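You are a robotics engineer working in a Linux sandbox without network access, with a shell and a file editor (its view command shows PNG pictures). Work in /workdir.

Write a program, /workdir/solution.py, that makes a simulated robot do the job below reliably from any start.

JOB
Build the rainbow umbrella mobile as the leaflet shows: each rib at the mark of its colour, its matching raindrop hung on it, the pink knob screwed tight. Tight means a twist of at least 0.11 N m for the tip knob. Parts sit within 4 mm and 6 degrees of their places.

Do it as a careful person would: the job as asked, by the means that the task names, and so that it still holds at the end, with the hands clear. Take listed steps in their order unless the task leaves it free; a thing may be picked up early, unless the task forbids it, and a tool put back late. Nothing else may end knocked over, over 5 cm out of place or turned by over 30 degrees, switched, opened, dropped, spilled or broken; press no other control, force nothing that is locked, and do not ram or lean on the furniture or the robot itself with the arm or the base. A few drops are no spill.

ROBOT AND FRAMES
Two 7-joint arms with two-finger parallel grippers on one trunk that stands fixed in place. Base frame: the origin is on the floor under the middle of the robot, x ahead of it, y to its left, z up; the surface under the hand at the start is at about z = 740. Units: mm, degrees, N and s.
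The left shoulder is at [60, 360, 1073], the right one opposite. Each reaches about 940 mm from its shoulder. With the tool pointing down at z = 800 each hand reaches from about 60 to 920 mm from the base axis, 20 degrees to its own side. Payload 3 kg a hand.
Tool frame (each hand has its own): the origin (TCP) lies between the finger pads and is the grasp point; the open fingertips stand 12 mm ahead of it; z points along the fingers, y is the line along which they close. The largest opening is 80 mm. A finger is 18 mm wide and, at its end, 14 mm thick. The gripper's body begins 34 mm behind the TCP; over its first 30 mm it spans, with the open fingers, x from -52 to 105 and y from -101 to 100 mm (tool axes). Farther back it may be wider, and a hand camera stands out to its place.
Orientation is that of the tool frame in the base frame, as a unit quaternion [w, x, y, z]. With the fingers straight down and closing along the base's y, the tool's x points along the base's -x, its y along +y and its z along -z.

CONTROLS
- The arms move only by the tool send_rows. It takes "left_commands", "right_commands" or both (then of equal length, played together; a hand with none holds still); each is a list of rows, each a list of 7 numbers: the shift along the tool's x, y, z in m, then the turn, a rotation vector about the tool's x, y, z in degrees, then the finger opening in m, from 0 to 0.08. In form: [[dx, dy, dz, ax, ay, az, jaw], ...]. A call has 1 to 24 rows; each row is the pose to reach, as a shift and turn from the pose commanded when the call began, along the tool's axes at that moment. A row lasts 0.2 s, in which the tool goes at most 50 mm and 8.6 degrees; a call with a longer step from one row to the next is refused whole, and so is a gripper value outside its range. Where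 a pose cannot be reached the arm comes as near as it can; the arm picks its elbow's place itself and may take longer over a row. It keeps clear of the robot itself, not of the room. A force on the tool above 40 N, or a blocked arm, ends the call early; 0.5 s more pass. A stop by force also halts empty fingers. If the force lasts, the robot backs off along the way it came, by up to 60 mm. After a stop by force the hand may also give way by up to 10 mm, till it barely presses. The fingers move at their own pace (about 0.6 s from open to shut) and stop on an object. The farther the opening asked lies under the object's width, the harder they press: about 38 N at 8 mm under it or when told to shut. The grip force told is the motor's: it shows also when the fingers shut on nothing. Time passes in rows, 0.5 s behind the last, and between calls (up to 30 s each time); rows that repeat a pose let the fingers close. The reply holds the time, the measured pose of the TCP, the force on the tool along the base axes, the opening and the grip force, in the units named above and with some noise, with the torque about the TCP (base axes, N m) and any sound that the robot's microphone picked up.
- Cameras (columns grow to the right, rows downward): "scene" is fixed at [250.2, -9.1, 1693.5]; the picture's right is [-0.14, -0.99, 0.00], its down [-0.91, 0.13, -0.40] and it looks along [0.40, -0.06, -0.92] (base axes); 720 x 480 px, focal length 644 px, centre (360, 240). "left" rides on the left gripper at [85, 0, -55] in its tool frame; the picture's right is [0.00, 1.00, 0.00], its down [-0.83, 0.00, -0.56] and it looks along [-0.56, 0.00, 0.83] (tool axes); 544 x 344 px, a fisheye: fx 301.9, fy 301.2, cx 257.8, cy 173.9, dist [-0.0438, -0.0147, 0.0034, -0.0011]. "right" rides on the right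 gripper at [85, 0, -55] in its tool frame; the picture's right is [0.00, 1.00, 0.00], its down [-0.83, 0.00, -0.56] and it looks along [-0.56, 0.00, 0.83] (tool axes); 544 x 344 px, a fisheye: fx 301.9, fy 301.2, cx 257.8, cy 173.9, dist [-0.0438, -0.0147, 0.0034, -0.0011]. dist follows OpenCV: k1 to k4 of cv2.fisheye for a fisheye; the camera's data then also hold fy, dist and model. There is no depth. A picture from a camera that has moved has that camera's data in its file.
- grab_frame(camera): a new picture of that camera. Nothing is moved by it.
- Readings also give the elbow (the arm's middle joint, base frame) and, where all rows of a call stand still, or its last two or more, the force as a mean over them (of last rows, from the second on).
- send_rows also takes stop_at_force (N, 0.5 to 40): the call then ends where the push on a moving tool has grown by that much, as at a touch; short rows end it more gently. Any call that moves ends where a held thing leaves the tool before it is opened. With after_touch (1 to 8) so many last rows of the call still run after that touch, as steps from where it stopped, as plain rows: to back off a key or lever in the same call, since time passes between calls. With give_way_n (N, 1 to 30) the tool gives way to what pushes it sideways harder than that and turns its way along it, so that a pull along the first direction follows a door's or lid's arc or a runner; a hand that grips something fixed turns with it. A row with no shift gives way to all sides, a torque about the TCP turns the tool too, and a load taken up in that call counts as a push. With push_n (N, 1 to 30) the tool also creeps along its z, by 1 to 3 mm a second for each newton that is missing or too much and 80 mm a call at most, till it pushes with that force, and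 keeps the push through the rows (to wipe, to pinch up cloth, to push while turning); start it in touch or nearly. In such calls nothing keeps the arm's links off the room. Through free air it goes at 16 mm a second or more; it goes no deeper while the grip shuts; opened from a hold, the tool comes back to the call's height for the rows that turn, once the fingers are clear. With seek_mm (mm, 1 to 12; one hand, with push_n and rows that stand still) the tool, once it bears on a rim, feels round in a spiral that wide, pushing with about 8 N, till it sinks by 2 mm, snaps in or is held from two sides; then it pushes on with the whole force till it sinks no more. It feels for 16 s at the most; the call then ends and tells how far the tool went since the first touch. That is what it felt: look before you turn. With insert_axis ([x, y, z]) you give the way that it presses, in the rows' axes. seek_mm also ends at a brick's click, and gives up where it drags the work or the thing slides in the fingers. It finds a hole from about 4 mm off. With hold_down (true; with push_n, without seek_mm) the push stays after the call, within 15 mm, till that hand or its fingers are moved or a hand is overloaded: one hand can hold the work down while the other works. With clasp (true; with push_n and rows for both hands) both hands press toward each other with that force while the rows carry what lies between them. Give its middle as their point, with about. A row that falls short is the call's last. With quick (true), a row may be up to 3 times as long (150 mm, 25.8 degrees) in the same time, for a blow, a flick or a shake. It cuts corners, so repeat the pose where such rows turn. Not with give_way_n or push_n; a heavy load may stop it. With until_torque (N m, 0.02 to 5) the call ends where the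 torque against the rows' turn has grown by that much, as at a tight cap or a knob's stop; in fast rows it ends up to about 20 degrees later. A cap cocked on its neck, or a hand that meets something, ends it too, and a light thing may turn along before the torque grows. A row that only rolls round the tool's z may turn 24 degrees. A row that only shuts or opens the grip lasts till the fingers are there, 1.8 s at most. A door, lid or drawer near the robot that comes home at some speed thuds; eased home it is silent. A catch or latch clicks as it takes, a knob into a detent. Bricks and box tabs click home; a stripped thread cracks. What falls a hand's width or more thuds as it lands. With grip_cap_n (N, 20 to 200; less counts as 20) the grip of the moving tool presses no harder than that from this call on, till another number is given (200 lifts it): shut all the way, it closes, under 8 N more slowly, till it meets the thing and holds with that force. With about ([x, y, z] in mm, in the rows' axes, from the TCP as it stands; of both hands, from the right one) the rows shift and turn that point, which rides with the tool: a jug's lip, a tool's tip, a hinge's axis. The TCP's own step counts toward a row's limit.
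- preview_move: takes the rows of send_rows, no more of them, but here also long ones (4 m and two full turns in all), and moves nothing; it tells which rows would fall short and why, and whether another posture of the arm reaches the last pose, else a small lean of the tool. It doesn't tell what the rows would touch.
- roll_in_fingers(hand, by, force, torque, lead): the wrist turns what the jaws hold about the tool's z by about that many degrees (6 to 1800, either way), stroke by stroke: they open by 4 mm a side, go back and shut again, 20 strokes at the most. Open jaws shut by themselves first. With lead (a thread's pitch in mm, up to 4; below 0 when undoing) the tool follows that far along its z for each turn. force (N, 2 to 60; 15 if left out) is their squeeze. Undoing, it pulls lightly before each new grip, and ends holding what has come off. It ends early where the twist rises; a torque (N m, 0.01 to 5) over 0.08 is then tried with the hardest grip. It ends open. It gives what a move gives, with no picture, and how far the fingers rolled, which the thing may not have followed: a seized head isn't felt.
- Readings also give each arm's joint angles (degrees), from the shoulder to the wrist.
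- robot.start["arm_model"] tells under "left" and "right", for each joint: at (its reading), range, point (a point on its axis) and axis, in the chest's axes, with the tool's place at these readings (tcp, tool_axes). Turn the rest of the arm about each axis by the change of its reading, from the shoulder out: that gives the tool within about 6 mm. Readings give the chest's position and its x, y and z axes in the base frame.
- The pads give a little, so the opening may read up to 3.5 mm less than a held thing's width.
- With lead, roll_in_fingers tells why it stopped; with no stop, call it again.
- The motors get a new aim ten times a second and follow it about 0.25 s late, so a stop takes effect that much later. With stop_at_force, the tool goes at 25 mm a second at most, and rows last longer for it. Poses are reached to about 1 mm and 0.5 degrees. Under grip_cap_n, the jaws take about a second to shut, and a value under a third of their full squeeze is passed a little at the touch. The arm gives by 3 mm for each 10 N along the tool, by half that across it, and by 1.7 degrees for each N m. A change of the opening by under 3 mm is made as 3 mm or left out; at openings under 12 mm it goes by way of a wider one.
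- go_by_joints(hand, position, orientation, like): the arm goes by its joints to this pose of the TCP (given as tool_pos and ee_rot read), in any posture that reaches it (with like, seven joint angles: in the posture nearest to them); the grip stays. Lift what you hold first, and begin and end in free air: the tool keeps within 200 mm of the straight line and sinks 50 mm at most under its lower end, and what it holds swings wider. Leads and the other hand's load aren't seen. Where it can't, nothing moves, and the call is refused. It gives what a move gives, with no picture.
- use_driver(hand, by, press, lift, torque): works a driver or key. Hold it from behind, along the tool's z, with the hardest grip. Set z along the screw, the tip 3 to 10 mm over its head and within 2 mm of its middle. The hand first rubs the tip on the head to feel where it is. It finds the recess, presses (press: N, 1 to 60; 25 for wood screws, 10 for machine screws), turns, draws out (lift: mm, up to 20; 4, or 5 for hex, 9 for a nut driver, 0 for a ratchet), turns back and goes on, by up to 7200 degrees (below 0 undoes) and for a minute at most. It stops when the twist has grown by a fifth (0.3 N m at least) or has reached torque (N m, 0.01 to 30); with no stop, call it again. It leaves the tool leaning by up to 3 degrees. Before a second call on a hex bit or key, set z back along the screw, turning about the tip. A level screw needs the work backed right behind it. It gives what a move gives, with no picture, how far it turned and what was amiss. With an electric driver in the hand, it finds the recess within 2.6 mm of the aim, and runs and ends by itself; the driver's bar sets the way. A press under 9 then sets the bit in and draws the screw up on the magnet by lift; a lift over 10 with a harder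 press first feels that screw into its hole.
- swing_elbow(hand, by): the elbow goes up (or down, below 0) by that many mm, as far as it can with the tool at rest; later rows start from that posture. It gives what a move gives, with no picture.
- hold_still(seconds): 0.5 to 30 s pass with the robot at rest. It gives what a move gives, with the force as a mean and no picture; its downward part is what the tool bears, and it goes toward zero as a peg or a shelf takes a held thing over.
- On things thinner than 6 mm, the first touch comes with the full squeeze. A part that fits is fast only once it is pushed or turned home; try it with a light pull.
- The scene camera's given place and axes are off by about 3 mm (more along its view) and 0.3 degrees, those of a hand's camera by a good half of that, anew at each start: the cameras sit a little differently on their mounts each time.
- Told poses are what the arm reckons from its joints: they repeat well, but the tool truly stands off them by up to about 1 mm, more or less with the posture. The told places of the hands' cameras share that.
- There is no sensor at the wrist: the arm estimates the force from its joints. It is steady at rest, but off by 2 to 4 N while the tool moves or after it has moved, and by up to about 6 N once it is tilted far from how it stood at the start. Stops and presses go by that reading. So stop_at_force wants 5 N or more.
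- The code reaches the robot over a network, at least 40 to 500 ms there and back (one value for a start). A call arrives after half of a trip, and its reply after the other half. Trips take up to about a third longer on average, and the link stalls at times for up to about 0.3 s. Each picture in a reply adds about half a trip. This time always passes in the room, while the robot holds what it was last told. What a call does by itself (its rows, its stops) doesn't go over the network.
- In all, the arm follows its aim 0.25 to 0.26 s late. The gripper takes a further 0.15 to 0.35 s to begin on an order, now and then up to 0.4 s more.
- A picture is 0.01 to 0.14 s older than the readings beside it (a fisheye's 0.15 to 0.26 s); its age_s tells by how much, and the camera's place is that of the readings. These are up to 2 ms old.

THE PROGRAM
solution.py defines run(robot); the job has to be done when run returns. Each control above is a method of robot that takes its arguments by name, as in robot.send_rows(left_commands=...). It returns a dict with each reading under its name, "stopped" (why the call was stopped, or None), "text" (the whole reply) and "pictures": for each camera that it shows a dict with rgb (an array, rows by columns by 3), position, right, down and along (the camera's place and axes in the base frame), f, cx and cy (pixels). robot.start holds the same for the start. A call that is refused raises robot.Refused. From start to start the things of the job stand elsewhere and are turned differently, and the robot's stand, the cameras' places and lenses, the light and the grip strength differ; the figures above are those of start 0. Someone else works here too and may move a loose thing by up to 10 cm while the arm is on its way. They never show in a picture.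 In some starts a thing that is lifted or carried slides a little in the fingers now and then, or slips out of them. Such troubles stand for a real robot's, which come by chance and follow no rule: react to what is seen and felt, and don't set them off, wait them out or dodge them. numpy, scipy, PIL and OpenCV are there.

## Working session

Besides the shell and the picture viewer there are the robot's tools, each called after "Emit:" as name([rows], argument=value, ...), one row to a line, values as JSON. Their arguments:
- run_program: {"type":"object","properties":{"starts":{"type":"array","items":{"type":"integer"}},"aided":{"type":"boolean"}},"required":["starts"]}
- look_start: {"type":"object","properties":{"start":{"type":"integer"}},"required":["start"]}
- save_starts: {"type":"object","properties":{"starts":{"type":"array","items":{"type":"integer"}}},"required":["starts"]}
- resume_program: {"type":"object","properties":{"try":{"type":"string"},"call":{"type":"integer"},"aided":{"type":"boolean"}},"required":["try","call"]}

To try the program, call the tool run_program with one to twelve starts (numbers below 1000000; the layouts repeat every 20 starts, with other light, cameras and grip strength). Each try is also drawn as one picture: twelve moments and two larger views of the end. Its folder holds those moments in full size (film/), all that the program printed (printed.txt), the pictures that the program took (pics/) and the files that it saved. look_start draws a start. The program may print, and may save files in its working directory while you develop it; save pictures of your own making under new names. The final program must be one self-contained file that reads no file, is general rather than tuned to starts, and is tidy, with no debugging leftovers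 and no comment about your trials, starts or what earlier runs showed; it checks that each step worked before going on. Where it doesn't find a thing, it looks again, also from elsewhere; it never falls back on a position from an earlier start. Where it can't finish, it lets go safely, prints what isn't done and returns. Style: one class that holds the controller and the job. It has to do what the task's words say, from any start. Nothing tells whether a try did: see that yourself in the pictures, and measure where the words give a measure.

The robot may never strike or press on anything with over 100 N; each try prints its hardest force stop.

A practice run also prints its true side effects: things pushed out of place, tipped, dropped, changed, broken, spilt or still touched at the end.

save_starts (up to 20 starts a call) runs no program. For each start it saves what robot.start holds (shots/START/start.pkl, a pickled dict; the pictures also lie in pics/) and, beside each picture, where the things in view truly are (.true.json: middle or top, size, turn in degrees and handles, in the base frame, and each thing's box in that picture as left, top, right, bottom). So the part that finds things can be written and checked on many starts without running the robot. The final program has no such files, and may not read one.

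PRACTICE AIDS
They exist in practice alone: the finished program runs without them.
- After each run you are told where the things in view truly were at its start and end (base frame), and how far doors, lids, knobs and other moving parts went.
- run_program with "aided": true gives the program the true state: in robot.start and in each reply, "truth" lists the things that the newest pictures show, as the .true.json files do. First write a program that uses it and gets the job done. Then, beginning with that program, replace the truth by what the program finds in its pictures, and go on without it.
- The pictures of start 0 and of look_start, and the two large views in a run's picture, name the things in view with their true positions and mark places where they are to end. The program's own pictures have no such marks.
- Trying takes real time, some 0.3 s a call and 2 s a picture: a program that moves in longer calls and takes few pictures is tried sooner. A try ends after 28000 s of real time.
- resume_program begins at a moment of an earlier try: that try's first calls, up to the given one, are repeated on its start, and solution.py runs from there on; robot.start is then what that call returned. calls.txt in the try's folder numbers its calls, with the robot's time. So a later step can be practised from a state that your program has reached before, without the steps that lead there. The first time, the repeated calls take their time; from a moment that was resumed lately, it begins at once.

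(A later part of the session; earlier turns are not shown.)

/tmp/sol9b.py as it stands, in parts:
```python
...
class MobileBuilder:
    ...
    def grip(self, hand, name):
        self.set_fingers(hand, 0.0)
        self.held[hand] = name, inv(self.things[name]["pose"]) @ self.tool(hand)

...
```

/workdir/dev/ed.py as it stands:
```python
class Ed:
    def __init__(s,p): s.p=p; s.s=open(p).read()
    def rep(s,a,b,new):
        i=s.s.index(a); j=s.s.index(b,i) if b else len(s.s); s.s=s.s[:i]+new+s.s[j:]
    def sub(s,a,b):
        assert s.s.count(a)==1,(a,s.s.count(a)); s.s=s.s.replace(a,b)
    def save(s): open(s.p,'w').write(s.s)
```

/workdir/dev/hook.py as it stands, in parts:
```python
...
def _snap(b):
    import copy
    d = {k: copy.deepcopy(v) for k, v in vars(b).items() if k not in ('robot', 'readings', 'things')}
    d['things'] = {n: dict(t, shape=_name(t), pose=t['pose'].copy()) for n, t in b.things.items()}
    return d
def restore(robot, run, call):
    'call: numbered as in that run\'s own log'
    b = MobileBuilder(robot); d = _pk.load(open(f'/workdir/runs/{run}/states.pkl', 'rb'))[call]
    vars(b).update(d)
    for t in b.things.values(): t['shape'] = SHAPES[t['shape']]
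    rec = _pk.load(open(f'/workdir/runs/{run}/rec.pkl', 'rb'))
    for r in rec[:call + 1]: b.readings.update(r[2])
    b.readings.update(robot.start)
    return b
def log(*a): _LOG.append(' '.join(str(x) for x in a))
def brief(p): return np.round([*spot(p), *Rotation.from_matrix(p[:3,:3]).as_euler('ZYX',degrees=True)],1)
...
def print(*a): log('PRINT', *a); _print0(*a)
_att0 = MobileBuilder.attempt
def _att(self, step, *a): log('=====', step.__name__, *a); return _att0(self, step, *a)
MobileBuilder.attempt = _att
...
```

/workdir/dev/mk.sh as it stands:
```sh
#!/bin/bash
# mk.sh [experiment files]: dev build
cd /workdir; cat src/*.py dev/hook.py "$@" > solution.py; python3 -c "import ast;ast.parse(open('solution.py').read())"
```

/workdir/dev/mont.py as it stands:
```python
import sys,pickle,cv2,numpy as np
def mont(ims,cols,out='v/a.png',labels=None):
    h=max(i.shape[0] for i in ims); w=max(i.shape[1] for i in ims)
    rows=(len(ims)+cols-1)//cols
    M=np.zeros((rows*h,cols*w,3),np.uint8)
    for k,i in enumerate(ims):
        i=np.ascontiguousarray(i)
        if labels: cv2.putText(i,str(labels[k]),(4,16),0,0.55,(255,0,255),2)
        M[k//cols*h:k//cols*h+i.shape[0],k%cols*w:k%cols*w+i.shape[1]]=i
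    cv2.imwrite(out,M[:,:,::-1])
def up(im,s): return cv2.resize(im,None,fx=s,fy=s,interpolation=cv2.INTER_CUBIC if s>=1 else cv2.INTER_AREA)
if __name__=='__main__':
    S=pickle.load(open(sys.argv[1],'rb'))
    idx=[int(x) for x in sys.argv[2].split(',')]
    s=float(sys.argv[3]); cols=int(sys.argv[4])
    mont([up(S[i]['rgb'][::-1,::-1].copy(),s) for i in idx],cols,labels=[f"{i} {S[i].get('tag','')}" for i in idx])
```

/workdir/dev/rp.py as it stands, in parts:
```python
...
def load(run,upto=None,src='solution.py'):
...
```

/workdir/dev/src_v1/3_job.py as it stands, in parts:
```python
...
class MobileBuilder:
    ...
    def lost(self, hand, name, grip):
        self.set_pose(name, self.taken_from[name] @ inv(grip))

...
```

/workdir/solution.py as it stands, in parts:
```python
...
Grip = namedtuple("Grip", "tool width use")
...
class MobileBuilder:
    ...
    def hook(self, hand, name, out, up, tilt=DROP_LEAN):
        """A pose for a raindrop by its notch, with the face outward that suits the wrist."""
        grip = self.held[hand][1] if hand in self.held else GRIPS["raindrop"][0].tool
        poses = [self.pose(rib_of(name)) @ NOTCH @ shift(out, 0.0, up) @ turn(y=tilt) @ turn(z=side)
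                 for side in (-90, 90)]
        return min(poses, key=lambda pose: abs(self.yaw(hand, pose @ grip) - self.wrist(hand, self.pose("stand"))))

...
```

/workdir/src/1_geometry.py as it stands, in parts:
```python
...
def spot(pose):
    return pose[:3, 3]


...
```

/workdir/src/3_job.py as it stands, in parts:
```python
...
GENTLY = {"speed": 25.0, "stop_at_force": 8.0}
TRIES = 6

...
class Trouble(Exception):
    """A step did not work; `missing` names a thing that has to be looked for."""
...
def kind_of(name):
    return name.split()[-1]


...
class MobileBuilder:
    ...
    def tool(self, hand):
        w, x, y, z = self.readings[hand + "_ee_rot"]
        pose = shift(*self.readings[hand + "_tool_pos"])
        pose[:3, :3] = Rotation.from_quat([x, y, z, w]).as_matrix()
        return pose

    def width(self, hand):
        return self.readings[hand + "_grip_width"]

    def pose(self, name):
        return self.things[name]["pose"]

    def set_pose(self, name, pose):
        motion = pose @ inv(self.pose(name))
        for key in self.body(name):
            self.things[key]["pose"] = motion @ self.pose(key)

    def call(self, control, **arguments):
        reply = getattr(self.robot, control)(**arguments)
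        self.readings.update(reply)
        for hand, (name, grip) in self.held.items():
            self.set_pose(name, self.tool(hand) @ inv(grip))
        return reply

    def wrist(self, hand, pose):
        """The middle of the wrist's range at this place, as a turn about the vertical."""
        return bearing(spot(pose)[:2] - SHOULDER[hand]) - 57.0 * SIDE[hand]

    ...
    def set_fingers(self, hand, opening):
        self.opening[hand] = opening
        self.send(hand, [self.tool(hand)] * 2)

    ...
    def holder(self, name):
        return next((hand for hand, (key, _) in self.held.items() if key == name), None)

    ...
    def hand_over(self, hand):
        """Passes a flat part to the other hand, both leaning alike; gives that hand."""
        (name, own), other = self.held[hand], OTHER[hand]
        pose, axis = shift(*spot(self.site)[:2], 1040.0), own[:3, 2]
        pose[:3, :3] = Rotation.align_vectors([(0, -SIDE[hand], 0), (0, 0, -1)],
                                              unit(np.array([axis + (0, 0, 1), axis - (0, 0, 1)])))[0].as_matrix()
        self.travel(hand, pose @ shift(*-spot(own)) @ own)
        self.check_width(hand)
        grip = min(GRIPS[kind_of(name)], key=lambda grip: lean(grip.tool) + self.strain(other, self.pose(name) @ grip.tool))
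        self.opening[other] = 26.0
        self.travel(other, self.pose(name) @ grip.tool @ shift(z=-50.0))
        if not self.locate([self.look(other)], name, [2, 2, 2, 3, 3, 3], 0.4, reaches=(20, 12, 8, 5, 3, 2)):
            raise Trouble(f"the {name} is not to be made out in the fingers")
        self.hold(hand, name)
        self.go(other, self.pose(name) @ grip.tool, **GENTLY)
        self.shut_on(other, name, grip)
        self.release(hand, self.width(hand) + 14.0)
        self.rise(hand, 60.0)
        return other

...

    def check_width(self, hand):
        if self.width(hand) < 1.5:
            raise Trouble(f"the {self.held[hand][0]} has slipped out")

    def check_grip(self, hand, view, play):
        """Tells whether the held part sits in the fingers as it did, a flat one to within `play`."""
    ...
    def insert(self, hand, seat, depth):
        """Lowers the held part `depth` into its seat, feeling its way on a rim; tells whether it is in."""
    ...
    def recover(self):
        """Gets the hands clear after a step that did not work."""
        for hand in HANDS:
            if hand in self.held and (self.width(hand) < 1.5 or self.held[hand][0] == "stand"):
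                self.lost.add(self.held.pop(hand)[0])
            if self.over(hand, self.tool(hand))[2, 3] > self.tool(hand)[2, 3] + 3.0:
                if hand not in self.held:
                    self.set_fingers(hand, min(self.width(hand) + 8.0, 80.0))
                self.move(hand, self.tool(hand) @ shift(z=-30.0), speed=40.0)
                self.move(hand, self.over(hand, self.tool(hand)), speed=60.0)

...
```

```bash
cd /workdir; cat > /tmp/e5.py <<'EOF'
import sys; sys.path.insert(0,'/workdir/dev')
from ed import Ed
e=Ed('/workdir/src/3_job.py')
e.sub('''            self.set_pose(name, self.tool(hand) @ inv(grip))
        return reply
''','''            self.set_pose(name, self.tool(hand) @ inv(grip))
            if self.width(hand) < self.squeezed[hand] / 2:
                del self.held[hand]
                raise Trouble(f"the {name} has slipped out", name)
        return reply
''')
e.sub('''    def check_width(self, hand):
        if self.width(hand) < 1.5:
            raise Trouble(f"the {self.held[hand][0]} has slipped out")

''','')
e.s=e.s.replace('        self.check_width(hand)\n','')
assert 'check_width' not in e.s
e.sub('''            if hand in self.held and (self.width(hand) < 1.5 or self.held[hand][0] == "stand"):
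                self.lost.add(self.held.pop(hand)[0])
''','''            if self.holder("stand") == hand:
                self.lost.add(self.held.pop(hand)[0])
''')
e.sub('TRIES = 6','TRIES = 8')
e.save()
EOF
python3 /tmp/e5.py
cat > dev/x9.py <<'EOF'

# deliberate slip-outs in the ordinary job
_take0 = MobileBuilder.take
P_SLIP = {'rib': 0.12, 'raindrop': 0.15, 'ring': 0.4, 'knob': 0.4}
def _take(self, name, hands, goal):
    if not hasattr(self, 'rng'): self.rng = np.random.default_rng(int(abs(self.robot.start['left_tool_pos'][0]) * 10 + self.robot.start['pictures']['scene']['rgb'].sum() % 1000)); self.seen = set(); self.slip = {}
    self.slip = {}
    if name in self.racked or name in ('ring', 'knob') and name not in self.seen:
        if self.rng.random() < P_SLIP.get(kind_of(name), 0.0):
            self.seen.add(name); u = self.rng.random()
            self.slip[name] = self.rng.uniform(*((5, 25) if u < 0.15 else (25, 210) if u < 0.55 else (210, 600)))
    hand = _take0(self, name, hands, goal)
    log('TOOK', name, hand, brief(self.held[hand][1]), 'use', self.grip[hand].use, 'w', self.width(hand))
    return hand
MobileBuilder.take = _take
_send0 = MobileBuilder.send
def _send(self, hand, poses, start=None, **options):
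    name = self.held.get(hand, [None])[0]
    if name in getattr(self, 'slip', {}):
        path = np.cumsum(norm(np.diff([spot(p) for p in [self.tool(hand), *poses]], axis=0), axis=1))
        if path[-1] > self.slip[name]:
            k = int(np.argmax(path > self.slip.pop(name)))
            _send0(self, hand, poses[:k + 1], start, **options)
            log('DROP', name, brief(self.pose(name)))
            self.set_fingers(hand, 8.0 + self.width(hand)); self.set_fingers(hand, 0.0)
            return False
        self.slip[name] -= path[-1]
    return _send0(self, hand, poses, start, **options)
MobileBuilder.send = _send
_srch0 = MobileBuilder.search
def _srch(self, name):
    was = name in self.lost; _srch0(self, name)
    if was: log('FOUND', name, brief(self.pose(name)))
MobileBuilder.search = _srch
EOF
dev/mk.sh dev/x9.py
```

```text
(no output)
```

Emit:
run_program(starts=[0,2,3,4,7,11,1,5], aided=true)

```text
start 0: the program crashed; ended at 1374 s after 532 calls; force stops 1, the hardest at 40 N; side effects: none; picture: runs/021_start0/film.png
truly, at the start (base frame, mm): mobile stand middle [576.0, -27.0, 824.0], turned 145.0 degrees; umbrella rib middle [495.0, 183.0, 779.0], turned 90.0 degrees; raindrop pendant middle [600.0, -287.0, 784.0], turned -90.0 degrees; umbrella rib middle [600.0, 183.0, 779.0], turned 90.0 degrees; raindrop pendant middle [664.0, -287.0, 784.0], turned -90.0 degrees; umbrella rib middle [705.0, 183.0, 779.0], turned 90.0 degrees; raindrop pendant middle [504.0, -223.0, 784.0], turned -90.0 degrees; umbrella rib middle [565.0, 183.0, 779.0], turned 90.0 degrees; raindrop pendant middle [568.0, -223.0, 784.0], turned -90.0 degrees; umbrella rib middle [670.0, 183.0, 779.0], turned 90.0 degrees; raindrop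 pendant middle [632.0, -223.0, 784.0], turned -90.0 degrees; umbrella rib middle [530.0, 183.0, 779.0], turned 90.0 degrees; raindrop pendant middle [696.0, -223.0, 784.0], turned -90.0 degrees; umbrella rib middle [635.0, 183.0, 779.0], turned 90.0 degrees; raindrop pendant middle [536.0, -287.0, 784.0], turned -90.0 degrees; crown ring middle [430.0, -223.0, 746.0], turned -35.0 degrees
truly, at the end (base frame, mm): mobile stand middle [514.0, 48.0, 824.0], turned 12.0 degrees; umbrella rib middle [475.0, 97.0, 849.0], turned 129.0 degrees; raindrop pendant middle [449.0, 129.0, 821.0], turned -144.0 degrees; umbrella rib middle [451.0, 49.0, 849.0], turned 179.0 degrees; raindrop pendant middle [410.0, 50.0, 821.0], turned -92.0 degrees; umbrella rib middle [474.0, 0.0, 849.0], turned -129.0 degrees; raindrop pendant middle [418.0, -14.0, 752.0], turned 105.0 degrees; umbrella rib middle [526.0, -13.0, 850.0], turned -78.0 degrees; raindrop pendant middle [633.0, 159.0, 799.0], turned 90.0 degrees; umbrella rib middle [569.0, 20.0, 850.0], turned -27.0 degrees; raindrop pendant middle [632.0, -223.0, 784.0], turned -90.0 degrees; umbrella rib middle [570.0, 74.0, 850.0], turned 25.0 degrees; raindrop pendant middle [696.0, -223.0, 784.0], turned -90.0 degrees; umbrella rib middle [528.0, 109.0, 850.0], turned 77.0 degrees; raindrop pendant middle [536.0, -287.0, 784.0], turned -90.0 degrees; crown ring middle [513.0, 48.0, 892.0], turned -66.0 degrees
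orange rib: the orange rib has slipped out
red raindrop: the red raindrop hangs askew
yellow raindrop: the yellow raindrop has slipped out
yellow raindrop: the fingers met something at the yellow raindrop
yellow raindrop: the fingers met something at the yellow raindrop
yellow raindrop: the fingers met something at the yellow raindrop
yellow raindrop: the left hand did not get where it should
yellow raindrop: the left hand did not get where it should
yellow raindrop: the left hand did not get where it should
yellow raindrop: the right hand did not get where it should
green raindrop: the green raindrop has slipped out
green raindrop: the stand was in the way of the green raindrop
green raindrop: the right hand did not get where it should
green raindrop: the right hand did not get where it should
green raindrop: there is no way to take the stand
not done: hang raindrop (yellow raindrop, green raindrop, teal raindrop, blue raindrop, purple raindrop)
not done: inspect (mobile)
Traceback (most recent call last):
  File "solution.py", line 1691, in run
    finally: _finish()
             ~~~~~~~^^
  File "solution.py", line 1682, in _finish
    _pk.dump(_REC, open('rec.pkl', 'wb')); _pk.dump(_STATES, open('states.pkl', 'wb'))
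                                           ~~~~~~~~^^^^^^^^^^^^^^^^^^^^^^^^^^^^^^^^^^^
_pickle.PicklingError: Can't pickle <class '<run_path>.Grip'>: import of module '<run_path>' failed

start 2: the program crashed; ended at 1040 s after 444 calls; force stops 0; side effects: none; picture: runs/021_start2/film.png
truly, at the start (base frame, mm): mobile stand middle [694.0, -203.0, 824.0], turned -7.0 degrees; umbrella rib middle [545.0, 83.0, 779.0], turned 90.0 degrees; raindrop pendant middle [650.0, -387.0, 784.0], turned -90.0 degrees; umbrella rib middle [650.0, 83.0, 779.0], turned 90.0 degrees; raindrop pendant middle [714.0, -387.0, 784.0], turned -90.0 degrees; umbrella rib middle [755.0, 83.0, 779.0], turned 90.0 degrees; raindrop pendant middle [554.0, -323.0, 784.0], turned -90.0 degrees; umbrella rib middle [615.0, 83.0, 779.0], turned 90.0 degrees; raindrop pendant middle [618.0, -323.0, 784.0], turned -90.0 degrees; umbrella rib middle [720.0, 83.0, 779.0], turned 90.0 degrees; raindrop pendant middle [682.0, -323.0, 784.0], turned -90.0 degrees; umbrella rib middle [580.0, 83.0, 779.0], turned 90.0 degrees; raindrop pendant middle [746.0, -323.0, 784.0], turned -90.0 degrees; umbrella rib middle [685.0, 83.0, 779.0], turned 90.0 degrees; raindrop pendant middle [586.0, -387.0, 784.0], turned -90.0 degrees; crown ring middle [623.0, -30.0, 746.0], turned -62.0 degrees
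truly, at the end (base frame, mm): mobile stand middle [588.0, -140.0, 824.0], turned 148.0 degrees; umbrella rib middle [581.0, -202.0, 850.0], turned -96.0 degrees; raindrop pendant middle [576.0, -243.0, 821.0], turned 174.0 degrees; umbrella rib middle [632.0, -184.0, 850.0], turned -45.0 degrees; raindrop pendant middle [662.0, -213.0, 821.0], turned -134.0 degrees; umbrella rib middle [650.0, -133.0, 850.0], turned 6.0 degrees; raindrop pendant middle [691.0, -129.0, 821.0], turned -84.0 degrees; umbrella rib middle [622.0, -88.0, 850.0], turned 57.0 degrees; raindrop pendant middle [644.0, -53.0, 821.0], turned -31.0 degrees; umbrella rib middle [567.0, -82.0, 850.0], turned 110.0 degrees; raindrop pendant middle [553.0, -42.0, 821.0], turned -157.0 degrees; umbrella rib middle [529.0, -120.0, 850.0], turned 161.0 degrees; raindrop pendant middle [490.0, -107.0, 821.0], turned -110.0 degrees; umbrella rib middle [536.0, -174.0, 849.0], turned -147.0 degrees; raindrop pendant middle [500.0, -196.0, 821.0], turned -58.0 degrees; crown ring middle [588.0, -140.0, 892.0], turned 95.0 degrees
knob: the knob has slipped out
Traceback (most recent call last):
  File "solution.py", line 1691, in run
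    finally: _finish()
             ~~~~~~~^^
  File "solution.py", line 1682, in _finish
    _pk.dump(_REC, open('rec.pkl', 'wb')); _pk.dump(_STATES, open('states.pkl', 'wb'))
                                           ~~~~~~~~^^^^^^^^^^^^^^^^^^^^^^^^^^^^^^^^^^^
_pickle.PicklingError: Can't pickle <class '<run_path>.Grip'>: import of module '<run_path>' failed

start 3: the program crashed; ended at 103 s after 42 calls; force stops 0; side effects: none; picture: runs/021_start3/film.png
truly, at the start (base frame, mm): mobile stand middle [729.0, -33.0, 824.0], turned 63.0 degrees; umbrella rib middle [545.0, 183.0, 779.0], turned 90.0 degrees; raindrop pendant middle [650.0, -287.0, 784.0], turned -90.0 degrees; umbrella rib middle [650.0, 183.0, 779.0], turned 90.0 degrees; raindrop pendant middle [714.0, -287.0, 784.0], turned -90.0 degrees; umbrella rib middle [755.0, 183.0, 779.0], turned 90.0 degrees; raindrop pendant middle [554.0, -223.0, 784.0], turned -90.0 degrees; umbrella rib middle [615.0, 183.0, 779.0], turned 90.0 degrees; raindrop pendant middle [618.0, -223.0, 784.0], turned -90.0 degrees; umbrella rib middle [720.0, 183.0, 779.0], turned 90.0 degrees; raindrop pendant middle [682.0, -223.0, 784.0], turned -90.0 degrees; umbrella rib middle [580.0, 183.0, 779.0], turned 90.0 degrees; raindrop pendant middle [746.0, -223.0, 784.0], turned -90.0 degrees; umbrella rib middle [685.0, 183.0, 779.0], turned 90.0 degrees; raindrop pendant middle [586.0, -287.0, 784.0], turned -90.0 degrees; crown ring middle [520.0, 54.0, 746.0], turned -22.0 degrees
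truly, at the end (base frame, mm): mobile stand middle [729.0, -33.0, 824.0], turned 63.0 degrees; umbrella rib middle [545.0, 183.0, 779.0], turned 90.0 degrees; raindrop pendant middle [650.0, -287.0, 784.0], turned -90.0 degrees; umbrella rib middle [650.0, 183.0, 779.0], turned 90.0 degrees; raindrop pendant middle [714.0, -287.0, 784.0], turned -90.0 degrees; umbrella rib middle [755.0, 183.0, 779.0], turned 90.0 degrees; raindrop pendant middle [554.0, -223.0, 784.0], turned -90.0 degrees; umbrella rib middle [615.0, 183.0, 779.0], turned 90.0 degrees; raindrop pendant middle [618.0, -223.0, 784.0], turned -90.0 degrees; umbrella rib middle [720.0, 183.0, 779.0], turned 90.0 degrees; raindrop pendant middle [682.0, -223.0, 784.0], turned -90.0 degrees; umbrella rib middle [580.0, 183.0, 779.0], turned 90.0 degrees; raindrop pendant middle [746.0, -223.0, 784.0], turned -90.0 degrees; umbrella rib middle [685.0, 183.0, 779.0], turned 90.0 degrees; raindrop pendant middle [586.0, -287.0, 784.0], turned -90.0 degrees; crown ring middle [614.0, -164.0, 746.0], turned -20.0 degrees
ring: the ring has slipped out
ring: there is no way to take the ring
not done: clear site (ring)
not done: set stand (stand)
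not done: mount rib (red rib, orange rib, yellow rib, green rib, teal rib, blue rib, purple rib)
not done: put ring (ring)
not done: start knob (knob)
not done: tighten knob (knob)
not done: hang raindrop (red raindrop, orange raindrop, yellow raindrop, green raindrop, teal raindrop, blue raindrop, purple raindrop)
not done: inspect (mobile)
Traceback (most recent call last):
  File "solution.py", line 1691, in run
    finally: _finish()
             ~~~~~~~^^
  File "solution.py", line 1682, in _finish
    _pk.dump(_REC, open('rec.pkl', 'wb')); _pk.dump(_STATES, open('states.pkl', 'wb'))
                                           ~~~~~~~~^^^^^^^^^^^^^^^^^^^^^^^^^^^^^^^^^^^
_pickle.PicklingError: Can't pickle <class '<run_path>.Grip'>: import of module '<run_path>' failed

start 4: the program crashed; ended at 1026 s after 484 calls; force stops 0; side effects: none; picture: runs/021_start4/film.png
truly, at the start (base frame, mm): mobile stand middle [531.0, -134.0, 824.0], turned -175.0 degrees; umbrella rib middle [445.0, 133.0, 779.0], turned 90.0 degrees; raindrop pendant middle [550.0, -337.0, 784.0], turned -90.0 degrees; umbrella rib middle [550.0, 133.0, 779.0], turned 90.0 degrees; raindrop pendant middle [614.0, -337.0, 784.0], turned -90.0 degrees; umbrella rib middle [655.0, 133.0, 779.0], turned 90.0 degrees; raindrop pendant middle [454.0, -273.0, 784.0], turned -90.0 degrees; umbrella rib middle [515.0, 133.0, 779.0], turned 90.0 degrees; raindrop pendant middle [518.0, -273.0, 784.0], turned -90.0 degrees; umbrella rib middle [620.0, 133.0, 779.0], turned 90.0 degrees; raindrop pendant middle [582.0, -273.0, 784.0], turned -90.0 degrees; umbrella rib middle [480.0, 133.0, 779.0], turned 90.0 degrees; raindrop pendant middle [646.0, -273.0, 784.0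], turned -90.0 degrees; umbrella rib middle [585.0, 133.0, 779.0], turned 90.0 degrees; raindrop pendant middle [486.0, -337.0, 784.0], turned -90.0 degrees; crown ring middle [412.0, 1.0, 746.0], turned -65.0 degrees
truly, at the end (base frame, mm): mobile stand middle [502.0, -102.0, 824.0], turned 10.0 degrees; umbrella rib middle [465.0, -52.0, 850.0], turned 126.0 degrees; raindrop pendant middle [440.0, -18.0, 821.0], turned -143.0 degrees; umbrella rib middle [440.0, -99.0, 850.0], turned 177.0 degrees; raindrop pendant middle [398.0, -97.0, 821.0], turned -93.0 degrees; umbrella rib middle [461.0, -148.0, 849.0], turned -131.0 degrees; raindrop pendant middle [435.0, -178.0, 821.0], turned -44.0 degrees; umbrella rib middle [513.0, -162.0, 850.0], turned -79.0 degrees; raindrop pendant middle [521.0, -203.0, 821.0], turned -166.0 degrees; umbrella rib middle [557.0, -131.0, 850.0], turned -28.0 degrees; raindrop pendant middle [593.0, -150.0, 821.0], turned -118.0 degrees; umbrella rib middle [559.0, -77.0, 850.0], turned 23.0 degrees; raindrop pendant middle [597.0, -61.0, 821.0], turned -66.0 degrees; umbrella rib middle [518.0, -42.0, 849.0], turned 75.0 degrees; raindrop pendant middle [529.0, -2.0, 821.0], turned -16.0 degrees; crown ring middle [501.0, -102.0, 892.0], turned -132.0 degrees
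ring: the ring has slipped out
purple raindrop: the purple raindrop did not go over its hook
purple raindrop: the purple raindrop hangs askew
Traceback (most recent call last):
  File "solution.py", line 1691, in run
    finally: _finish()
             ~~~~~~~^^
  File "solution.py", line 1682, in _finish
    _pk.dump(_REC, open('rec.pkl', 'wb')); _pk.dump(_STATES, open('states.pkl', 'wb'))
                                           ~~~~~~~~^^^^^^^^^^^^^^^^^^^^^^^^^^^^^^^^^^^
_pickle.PicklingError: Can't pickle <class '<run_path>.Grip'>: import of module '<run_path>' failed

start 7: the program crashed; ended at 570 s after 273 calls; force stops 0; side effects: none; picture: runs/021_start7/film.png
truly, at the start (base frame, mm): mobile stand middle [665.0, -96.0, 824.0], turned 156.0 degrees; umbrella rib middle [595.0, 133.0, 779.0], turned 90.0 degrees; raindrop pendant middle [700.0, -337.0, 784.0], turned -90.0 degrees; umbrella rib middle [700.0, 133.0, 779.0], turned 90.0 degrees; raindrop pendant middle [764.0, -337.0, 784.0], turned -90.0 degrees; umbrella rib middle [805.0, 133.0, 779.0], turned 90.0 degrees; raindrop pendant middle [604.0, -273.0, 784.0], turned -90.0 degrees; umbrella rib middle [665.0, 133.0, 779.0], turned 90.0 degrees; raindrop pendant middle [668.0, -273.0, 784.0], turned -90.0 degrees; umbrella rib middle [770.0, 133.0, 779.0], turned 90.0 degrees; raindrop pendant middle [732.0, -273.0, 784.0], turned -90.0 degrees; umbrella rib middle [630.0, 133.0, 779.0], turned 90.0 degrees; raindrop pendant middle [796.0, -273.0, 784.0], turned -90.0 degrees; umbrella rib middle [735.0, 133.0, 779.0], turned 90.0 degrees; raindrop pendant middle [636.0, -337.0, 784.0], turned -90.0 degrees; crown ring middle [538.0, -11.0, 746.0], turned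 65.0 degrees
truly, at the end (base frame, mm): mobile stand middle [589.0, -87.0, 824.0], turned 173.0 degrees; umbrella rib middle [609.0, -146.0, 849.0], turned -72.0 degrees; raindrop pendant middle [700.0, -337.0, 784.0], turned -90.0 degrees; umbrella rib middle [647.0, -108.0, 849.0], turned -20.0 degrees; raindrop pendant middle [764.0, -337.0, 784.0], turned -90.0 degrees; umbrella rib middle [722.0, 299.0, 742.0], turned 28.0 degrees; raindrop pendant middle [604.0, -273.0, 784.0], turned -90.0 degrees; umbrella rib middle [597.0, -25.0, 849.0], turned 83.0 degrees; raindrop pendant middle [668.0, -273.0, 784.0], turned -90.0 degrees; umbrella rib middle [545.0, -42.0, 849.0], turned 134.0 degrees; raindrop pendant middle [732.0, -273.0, 784.0], turned -90.0 degrees; umbrella rib middle [527.0, -93.0, 849.0], turned -175.0 degrees; raindrop pendant middle [796.0, -273.0, 784.0], turned -90.0 degrees; umbrella rib middle [555.0, -139.0, 849.0], turned -122.0 degrees; raindrop pendant middle [636.0, -337.0, 784.0], turned -90.0 degrees; crown ring middle [760.0, -429.0, 746.0], turned -54.0 degrees
truly, parts that move: fourth bench drawer slides from 0 (shut) to 360 (open) mm: 0 at the start, 0 to 0 on the way, 0 at the end
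ring: the ring has slipped out
yellow rib: the yellow rib has slipped out
yellow rib: there is no way to take the yellow rib
yellow rib: there is no way to take the yellow rib
yellow rib: there is no way to take the yellow rib
yellow rib: there is no way to take the yellow rib
yellow rib: there is no way to take the yellow rib
not done: mount rib (yellow rib)
not done: put ring (ring)
not done: start knob (knob)
not done: tighten knob (knob)
not done: hang raindrop (red raindrop, orange raindrop, yellow raindrop, green raindrop, teal raindrop, blue raindrop, purple raindrop)
not done: inspect (mobile)
Traceback (most recent call last):
  File "solution.py", line 1691, in run
    finally: _finish()
             ~~~~~~~^^
  File "solution.py", line 1682, in _finish
    _pk.dump(_REC, open('rec.pkl', 'wb')); _pk.dump(_STATES, open('states.pkl', 'wb'))
                                           ~~~~~~~~^^^^^^^^^^^^^^^^^^^^^^^^^^^^^^^^^^^
_pickle.PicklingError: Can't pickle <class '<run_path>.Grip'>: import of module '<run_path>' failed

start 11: the program crashed; ended at 778 s after 355 calls; force stops 0; side effects: none; picture: runs/021_start11/film.png
truly, at the start (base frame, mm): mobile stand middle [556.0, -75.0, 824.0], turned 172.0 degrees; umbrella rib middle [495.0, 183.0, 779.0], turned 90.0 degrees; raindrop pendant middle [600.0, -287.0, 784.0], turned -90.0 degrees; umbrella rib middle [600.0, 183.0, 779.0], turned 90.0 degrees; raindrop pendant middle [664.0, -287.0, 784.0], turned -90.0 degrees; umbrella rib middle [705.0, 183.0, 779.0], turned 90.0 degrees; raindrop pendant middle [504.0, -223.0, 784.0], turned -90.0 degrees; umbrella rib middle [565.0, 183.0, 779.0], turned 90.0 degrees; raindrop pendant middle [568.0, -223.0, 784.0], turned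 -90.0 degrees; umbrella rib middle [670.0, 183.0, 779.0], turned 90.0 degrees; raindrop pendant middle [632.0, -223.0, 784.0], turned -90.0 degrees; umbrella rib middle [530.0, 183.0, 779.0], turned 90.0 degrees; raindrop pendant middle [696.0, -223.0, 784.0], turned -90.0 degrees; umbrella rib middle [635.0, 183.0, 779.0], turned 90.0 degrees; raindrop pendant middle [536.0, -287.0, 784.0], turned -90.0 degrees; crown ring middle [627.0, 65.0, 746.0], turned -19.0 degrees
truly, at the end (base frame, mm): mobile stand middle [471.0, -87.0, 824.0], turned 175.0 degrees; umbrella rib middle [493.0, -145.0, 849.0], turned -70.0 degrees; raindrop pendant middle [600.0, -287.0, 784.0], turned -90.0 degrees; umbrella rib middle [530.0, -106.0, 849.0], turned -18.0 degrees; raindrop pendant middle [664.0, -287.0, 784.0], turned -90.0 degrees; umbrella rib middle [523.0, -52.0, 849.0], turned 33.0 degrees; raindrop pendant middle [504.0, -223.0, 784.0], turned -90.0 degrees; umbrella rib middle [477.0, -24.0, 849.0], turned 85.0 degrees; raindrop pendant middle [568.0, -223.0, 784.0], turned -90.0 degrees; umbrella rib middle [426.0, -43.0, 849.0], turned 136.0 degrees; raindrop pendant middle [632.0, -223.0, 784.0], turned -90.0 degrees; umbrella rib middle [409.0, -95.0, 849.0], turned -172.0 degrees; raindrop pendant middle [696.0, -223.0, 784.0], turned -90.0 degrees; umbrella rib middle [557.0, 111.0, 755.0], turned -177.0 degrees; raindrop pendant middle [536.0, -287.0, 784.0], turned -90.0 degrees; crown ring middle [661.0, -378.0, 746.0], turned -18.0 degrees
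purple rib: the purple rib has slipped out
purple rib: the stand was in the way of the purple rib
purple rib: the purple rib is not between the fingers
purple rib: the purple rib is not between the fingers
purple rib: the purple rib is not between the fingers
purple rib: the purple rib is not between the fingers
purple rib: the purple rib is not between the fingers
purple rib: the purple rib is not between the fingers
not done: mount rib (purple rib)
not done: put ring (ring)
not done: start knob (knob)
not done: tighten knob (knob)
not done: hang raindrop (red raindrop, orange raindrop, yellow raindrop, green raindrop, teal raindrop, blue raindrop, purple raindrop)
not done: inspect (mobile)
Traceback (most recent call last):
  File "solution.py", line 1691, in run
    finally: _finish()
             ~~~~~~~^^
  File "solution.py", line 1682, in _finish
    _pk.dump(_REC, open('rec.pkl', 'wb')); _pk.dump(_STATES, open('states.pkl', 'wb'))
                                           ~~~~~~~~^^^^^^^^^^^^^^^^^^^^^^^^^^^^^^^^^^^
_pickle.PicklingError: Can't pickle <class '<run_path>.Grip'>: import of module '<run_path>' failed

start 1: the program crashed; ended at 1017 s after 422 calls; force stops 0; side effects: none; picture: runs/021_start1/film.png
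truly, at the start (base frame, mm): mobile stand middle [661.0, -86.0, 824.0], turned 44.0 degrees; umbrella rib middle [495.0, 183.0, 779.0], turned 90.0 degrees; raindrop pendant middle [600.0, -287.0, 784.0], turned -90.0 degrees; umbrella rib middle [600.0, 183.0, 779.0], turned 90.0 degrees; raindrop pendant middle [664.0, -287.0, 784.0], turned -90.0 degrees; umbrella rib middle [705.0, 183.0, 779.0], turned 90.0 degrees; raindrop pendant middle [504.0, -223.0, 784.0], turned -90.0 degrees; umbrella rib middle [565.0, 183.0, 779.0], turned 90.0 degrees; raindrop pendant middle [568.0, -223.0, 784.0], turned -90.0 degrees; umbrella rib middle [670.0, 183.0, 779.0], turned 90.0 degrees; raindrop pendant middle [632.0, -223.0, 784.0], turned -90.0 degrees; umbrella rib middle [530.0, 183.0, 779.0], turned 90.0 degrees; raindrop pendant middle [696.0, -223.0, 784.0], turned -90.0 degrees; umbrella rib middle [635.0, 183.0, 779.0], turned 90.0 degrees; raindrop pendant middle [536.0, -287.0, 784.0], turned -90.0 degrees; crown ring middle [567.0, 61.0, 746.0], turned 117.0 degrees
truly, at the end (base frame, mm): mobile stand middle [562.0, 49.0, 824.0], turned 36.0 degrees; umbrella rib middle [507.0, 79.0, 850.0], turned 151.0 degrees; raindrop pendant middle [470.0, 99.0, 821.0], turned -119.0 degrees; umbrella rib middle [505.0, 24.0, 850.0], turned -157.0 degrees; raindrop pendant middle [466.0, 8.0, 821.0], turned -67.0 degrees; umbrella rib middle [547.0, -11.0, 850.0], turned -103.0 degrees; raindrop pendant middle [636.0, 160.0, 799.0], turned 90.0 degrees; umbrella rib middle [599.0, -1.0, 850.0], turned -54.0 degrees; raindrop pendant middle [568.0, -223.0, 784.0], turned -90.0 degrees; umbrella rib middle [624.0, 46.0, 850.0], turned -2.0 degrees; raindrop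 pendant middle [632.0, -223.0, 784.0], turned -90.0 degrees; umbrella rib middle [602.0, 96.0, 850.0], turned 50.0 degrees; raindrop pendant middle [696.0, -223.0, 784.0], turned -90.0 degrees; umbrella rib middle [550.0, 110.0, 850.0], turned 101.0 degrees; raindrop pendant middle [536.0, -287.0, 784.0], turned -90.0 degrees; crown ring middle [561.0, 48.0, 892.0], turned 97.0 degrees
ring: the ring has slipped out
yellow raindrop: the yellow raindrop has slipped out
yellow raindrop: the stand was in the way of the yellow raindrop
yellow raindrop: the yellow raindrop is not between the fingers
yellow raindrop: the right hand did not get where it should
yellow raindrop: the right hand did not get where it should
yellow raindrop: the right hand did not get where it should
yellow raindrop: there is no way to take the stand
not done: hang raindrop (yellow raindrop, green raindrop, teal raindrop, blue raindrop, purple raindrop)
not done: inspect (mobile)
Traceback (most recent call last):
  File "solution.py", line 1691, in run
    finally: _finish()
             ~~~~~~~^^
  File "solution.py", line 1682, in _finish
    _pk.dump(_REC, open('rec.pkl', 'wb')); _pk.dump(_STATES, open('states.pkl', 'wb'))
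                                           ~~~~~~~~^^^^^^^^^^^^^^^^^^^^^^^^^^^^^^^^^^^
_pickle.PicklingError: Can't pickle <class '<run_path>.Grip'>: import of module '<run_path>' failed

start 5: the program crashed; ended at 941 s after 479 calls; force stops 0; side effects: none; picture: runs/021_start5/film.png
truly, at the start (base frame, mm): mobile stand middle [622.0, -4.0, 824.0], turned -161.0 degrees; umbrella rib middle [495.0, 183.0, 779.0], turned 90.0 degrees; raindrop pendant middle [600.0, -287.0, 784.0], turned -90.0 degrees; umbrella rib middle [600.0, 183.0, 779.0], turned 90.0 degrees; raindrop pendant middle [664.0, -287.0, 784.0], turned -90.0 degrees; umbrella rib middle [705.0, 183.0, 779.0], turned 90.0 degrees; raindrop pendant middle [504.0, -223.0, 784.0], turned -90.0 degrees; umbrella rib middle [565.0, 183.0, 779.0], turned 90.0 degrees; raindrop pendant middle [568.0, -223.0, 784.0], turned -90.0 degrees; umbrella rib middle [670.0, 183.0, 779.0], turned 90.0 degrees; raindrop pendant middle [632.0, -223.0, 784.0], turned -90.0 degrees; umbrella rib middle [530.0, 183.0, 779.0], turned 90.0 degrees; raindrop pendant middle [696.0, -223.0, 784.0], turned -90.0 degrees; umbrella rib middle [635.0, 183.0, 779.0], turned 90.0 degrees; raindrop pendant middle [536.0, -287.0, 784.0], turned -90.0 degrees; crown ring middle [760.0, 34.0, 746.0], turned 20.0 degrees
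truly, at the end (base frame, mm): mobile stand middle [550.0, -38.0, 824.0], turned 173.0 degrees; umbrella rib middle [570.0, -97.0, 849.0], turned -71.0 degrees; raindrop pendant middle [600.0, -287.0, 784.0], turned -90.0 degrees; umbrella rib middle [609.0, -59.0, 849.0], turned -20.0 degrees; raindrop pendant middle [664.0, -287.0, 784.0], turned -90.0 degrees; umbrella rib middle [603.0, -6.0, 849.0], turned 31.0 degrees; raindrop pendant middle [504.0, -223.0, 784.0], turned -90.0 degrees; umbrella rib middle [558.0, 24.0, 849.0], turned 83.0 degrees; raindrop pendant middle [568.0, -223.0, 784.0], turned -90.0 degrees; umbrella rib middle [506.0, 7.0, 849.0], turned 134.0 degrees; raindrop pendant middle [632.0, -223.0, 784.0], turned -90.0 degrees; umbrella rib middle [488.0, -44.0, 849.0], turned -174.0 degrees; raindrop pendant middle [696.0, -223.0, 784.0], turned -90.0 degrees; umbrella rib middle [515.0, -90.0, 849.0], turned -123.0 degrees; raindrop pendant middle [536.0, -287.0, 784.0], turned -90.0 degrees; crown ring middle [550.0, -38.0, 893.0], turned -86.0 degrees
blue rib: the blue rib has slipped out
knob: the knob has slipped out
knob: the stand was in the way of the knob
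knob: the knob is not between the fingers
knob: the knob is not between the fingers
knob: the knob is not between the fingers
knob: the knob is not to be seen
knob: the knob is not to be seen
knob: the knob slid in the fingers
not done: start knob (knob)
not done: tighten knob (knob)
not done: hang raindrop (red raindrop, orange raindrop, yellow raindrop, green raindrop, teal raindrop, blue raindrop, purple raindrop)
not done: inspect (mobile)
Traceback (most recent call last):
  File "solution.py", line 1691, in run
    finally: _finish()
             ~~~~~~~^^
  File "solution.py", line 1682, in _finish
    _pk.dump(_REC, open('rec.pkl', 'wb')); _pk.dump(_STATES, open('states.pkl', 'wb'))
                                           ~~~~~~~~^^^^^^^^^^^^^^^^^^^^^^^^^^^^^^^^^^^
_pickle.PicklingError: Can't pickle <class '<run_path>.Grip'>: import of module '<run_path>' failed
```

```bash
cd /workdir; python3 - <<'EOF'
import sys; sys.path.insert(0,'dev')
from ed import Ed
e=Ed('dev/hook.py')
e.sub("    return d\ndef restore","    d['grip'] = {h: tuple(g) for h, g in b.grip.items()}\n    return d\ndef restore")
e.sub("    vars(b).update(d)\n","    vars(b).update(d); b.grip = {h: Grip(*g) for h, g in b.grip.items()}\n")
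e.save()
EOF
dev/mk.sh dev/x9.py; cp solution.py dev/sol021.py
cat > dev/restate.py <<'EOF'
# regenerate states.pkl by replaying rec.pkl offline: restate.py SOLUTION RUN
import sys, os, pickle, tempfile, shutil
sol, run = sys.argv[1:3]
G = {'__name__': 'sol'}; exec(compile(open(sol).read(), sol, 'exec'), G)
rec = pickle.load(open(f'/workdir/runs/{run}/rec.pkl', 'rb'))
class R:
    class Refused(Exception): pass
G['_print0'] = lambda *a: None
try: G['_run0'](G['Spy'](R(), rec))
except Exception as e: print(run, 'ended', repr(e)[:200])
print(run, len(G['_STATES']), len(rec))
pickle.dump(G['_STATES'], open(f'/workdir/runs/{run}/states.pkl', 'wb'))
EOF
(for s in 0 3 7; do python3 dev/restate.py dev/sol021.py 021_start$s; done) & (for s in 11 1 5; do python3 dev/restate.py dev/sol021.py 021_start$s; done); wait; grep -H "DROP\|FOUND" runs/021_*/log.txt | cut -c1-150; cat dev/rp.py | head -50
```

```text
021_start11 355 356
021_start0 532 533
021_start3 42 43
021_start1 422 423
021_start5 479 480
021_start7 273 274
runs/021_start0/log.txt:DROP orange rib [599.6 142.4 774.5  89.7   0.1   0.1]
runs/021_start0/log.txt:FOUND orange rib [599.3 142.5 756.5  89.8   0.2   0.2]
runs/021_start0/log.txt:DROP yellow raindrop [ 487.  -186.3  990.3  -64.4   -0.1    1.5]
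runs/021_start0/log.txt:FOUND yellow raindrop [416.7 -11.8 752.3 106.2 -77.7 179.9]
runs/021_start0/log.txt:FOUND yellow raindrop [417.5 -12.2 751.5 -74.8  76.2 179.7]
runs/021_start0/log.txt:FOUND yellow raindrop [417.6 -12.3 751.4 -74.7  75.9 179.8]
runs/021_start0/log.txt:FOUND yellow raindrop [417.6 -12.1 751.4 -74.9  76.  179.7]
runs/021_start0/log.txt:DROP green raindrop [ 580.7 -179.1  932.5 -168.1   -0.1   -2.3]
runs/021_start0/log.txt:FOUND green raindrop [ 582.9 -199.5  763.1  178.3    0.3  -61.5]
runs/021_start0/log.txt:FOUND green raindrop [ 582.5 -199.7  763.    -1.6   -0.6   61.8]
runs/021_start1/log.txt:FOUND ring [ 659.7 -380.   740.     0.     0.     0. ]
runs/021_start1/log.txt:DROP yellow raindrop [ 520.3 -172.8  970.7  -13.6   -0.2    2.7]
runs/021_start1/log.txt:FOUND yellow raindrop [ 514.3 -196.   760.9  172.1    2.5  -64.9]
runs/021_start1/log.txt:FOUND yellow raindrop [ 514.4 -195.9  761.2  171.4    1.5  -64.3]
runs/021_start1/log.txt:FOUND yellow raindrop [ 514.3 -196.9  761.1  171.3    3.   -64.7]
runs/021_start11/log.txt:DROP purple rib [612.2  65.2 959.  140.5   0.   -0.1]
runs/021_start11/log.txt:FOUND purple rib [ 593.9   87.9  746.5 -175.3    2.7   71.4]
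runs/021_start11/log.txt:FOUND purple rib [ 594.    87.7  746.9 -175.4    2.1   69.7]
runs/021_start11/log.txt:FOUND purple rib [ 594.5   88.4  746.9 -173.9    2.7   69.7]
runs/021_start11/log.txt:FOUND purple rib [ 598.6   92.7  747.3 -179.1    1.3   67.2]
runs/021_start11/log.txt:FOUND purple rib [ 598.8   93.2  747.3 -177.3    1.6   67.4]
runs/021_start11/log.txt:FOUND purple rib [ 599.    93.1  747.4 -177.5    1.7   67.2]
runs/021_start11/log.txt:FOUND purple rib [ 599.2   93.1  747.5 -177.3    2.    66.8]
runs/021_start2/log.txt:DROP knob [ 590.2 -482.5  760.2   89.9   -0.     0.1]
runs/021_start2/log.txt:FOUND knob [ 590.3 -482.1  740.     0.     0.     0. ]
runs/021_start3/log.txt:DROP ring [ 614.1 -164.8  945.8    0.1   -0.1    0.2]
runs/021_start3/log.txt:FOUND ring [ 615.1 -164.   740.     0.     0.     0. ]
runs/021_start4/log.txt:DROP ring [413.2  -0.  843.4   0.   -0.4   0. ]
runs/021_start4/log.txt:FOUND ring [413.3   0.3 740.   -0.    0.    0. ]
runs/021_start5/log.txt:DROP blue rib [530.3 144.2 958.6  90.2   0.2  -0.1]
runs/021_start5/log.txt:FOUND blue rib [529.7 144.  755.3  90.1  -0.1  -0. ]
runs/021_start5/log.txt:DROP knob [ 549.   -56.3  945.  -158.3    0.4   -0.1]
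runs/021_start5/log.txt:FOUND knob [ 567.7 -128.   740.    -0.     0.     0. ]
runs/021_start5/log.txt:FOUND knob [ 567.  -127.8  740.     0.     0.     0. ]
runs/021_start5/log.txt:FOUND knob [ 567.9 -128.9  740.     0.     0.     0. ]
runs/021_start5/log.txt:FOUND knob [ 565.  -128.7  740.     0.     0.     0. ]
runs/021_start5/log.txt:FOUND knob [ 560.7 -129.1  740.     0.     0.     0. ]
runs/021_start5/log.txt:FOUND knob [ 560.6 -128.6  740.     0.     0.     0. ]
runs/021_start5/log.txt:FOUND knob [ 560.7 -128.7  740.     0.     0.     0. ]
runs/021_start7/log.txt:DROP ring [537.4 -11.3 801.4  -0.1  -0.2  -0.1]
runs/021_start7/log.txt:FOUND ring [536.  -10.6 740.   -0.    0.    0. ]
runs/021_start7/log.txt:DROP yellow rib [807.6  92.4 959.4  90.1   0.1  -5.1]
runs/021_start7/log.txt:FOUND yellow rib [675.4 299.  742.   27.1   0.   90. ]
runs/021_start7/log.txt:FOUND yellow rib [675.7 299.2 742.   27.6  -0.   90. ]
runs/021_start7/log.txt:FOUND yellow rib [675.6 299.4 742.   27.5  -0.   90. ]
runs/021_start7/log.txt:FOUND yellow rib [675.4 299.5 742.   27.5  -0.   90. ]
runs/021_start7/log.txt:FOUND yellow rib [675.6 299.4 742.   27.4  -0.   90. ]
"""offline replay of a recorded run through the current solution.py: rp.load(run) -> namespace with _FITS"""
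import sys,pickle; sys.path.insert(0,'dev')
from mont import *
def load(run,upto=None,src='solution.py'):
    G={}; exec(open(src).read(),G)
    rec=pickle.load(open(f'runs/{run}/rec.pkl','rb'))[:upto]
    class Dead:
        Refused=RuntimeError
        def __getattr__(s,n): raise EOFError
    try: (G.get('experiment') or G['_run0'])(G['Spy'](Dead(),rec))
    except Exception as e: print('replay ended:',repr(e)[:200])
    G['rec']=rec
    return G
def overlay(G,v,items,others=(),s=3,pad=20,reach=2,size=None):
    im=up(np.clip(v['rgb'],0,255).astype(np.uint8),s); P=[]
    for it in items:
        pts,sl,off,w=G['match_edges'](v,it,reach,[*v['hands'],*others,*(m for m in items if m is not it)])
        if not len(pts): continue
        px=G['project'](v,pts); P.append(px)
        for p,o,k in zip(px,off,w):
            c=(0,255,0) if k>0 and abs(o)<1 else (255,255,0) if k>0 else (255,0,255)
            cv2.circle(im,tuple(int(round(a*16)) for a in (p+0.5)*s-0.5),16,c,-1,cv2.LINE_AA,4)
    if P:
        P=np.vstack(P); lo=np.maximum(P.min(0)-pad,0); hi=P.max(0)+pad
        im=im[int(lo[1]*s):int(hi[1]*s),int(lo[0]*s):int(hi[0]*s)]
    if size: im=im[:size[1],:size[0]]
    return im[::-1,::-1].copy()
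def show(G,ids,cols=3,s=3,**kw):
    ims=[];lab=[]
    for i in ids:
        f=G['_FITS'][i]; items=[{**it,'pose':f['out'][0]@it['pose']} for it in f['items']]
        for v in f['views']:
            ims.append(overlay(G,v,items,f['others'],s,**kw)); lab.append(f"{i} {f['out'][1]:.2f}")
    mont(ims,cols,labels=lab)
def pics(run,ids=None,cols=3,s=1):
    rec=pickle.load(open(f'runs/{run}/rec.pkl','rb'))
    P=[(i,r[2]['pictures'][r[1]['camera']]['rgb']) for i,r in enumerate(rec) if r[0]=='grab_frame' and (ids is None or i in ids)]
    mont([up(p[::-1,::-1].copy(),s) for i,p in P],cols,labels=[i for i,p in P])
if __name__=='__main__':
    a=sys.argv
    if a[1]=='pics': pics(a[2],None if a[3]=='all' else [int(x) for x in a[3].split(',')],int(a[4]),float(a[5]))
    if a[1]=='fits': show(load(a[2]),[int(x) for x in a[3].split(',')],int(a[4]),float(a[5]))
    if a[1]=='log': print('\n'.join(load(a[2])['_LOG']))
```

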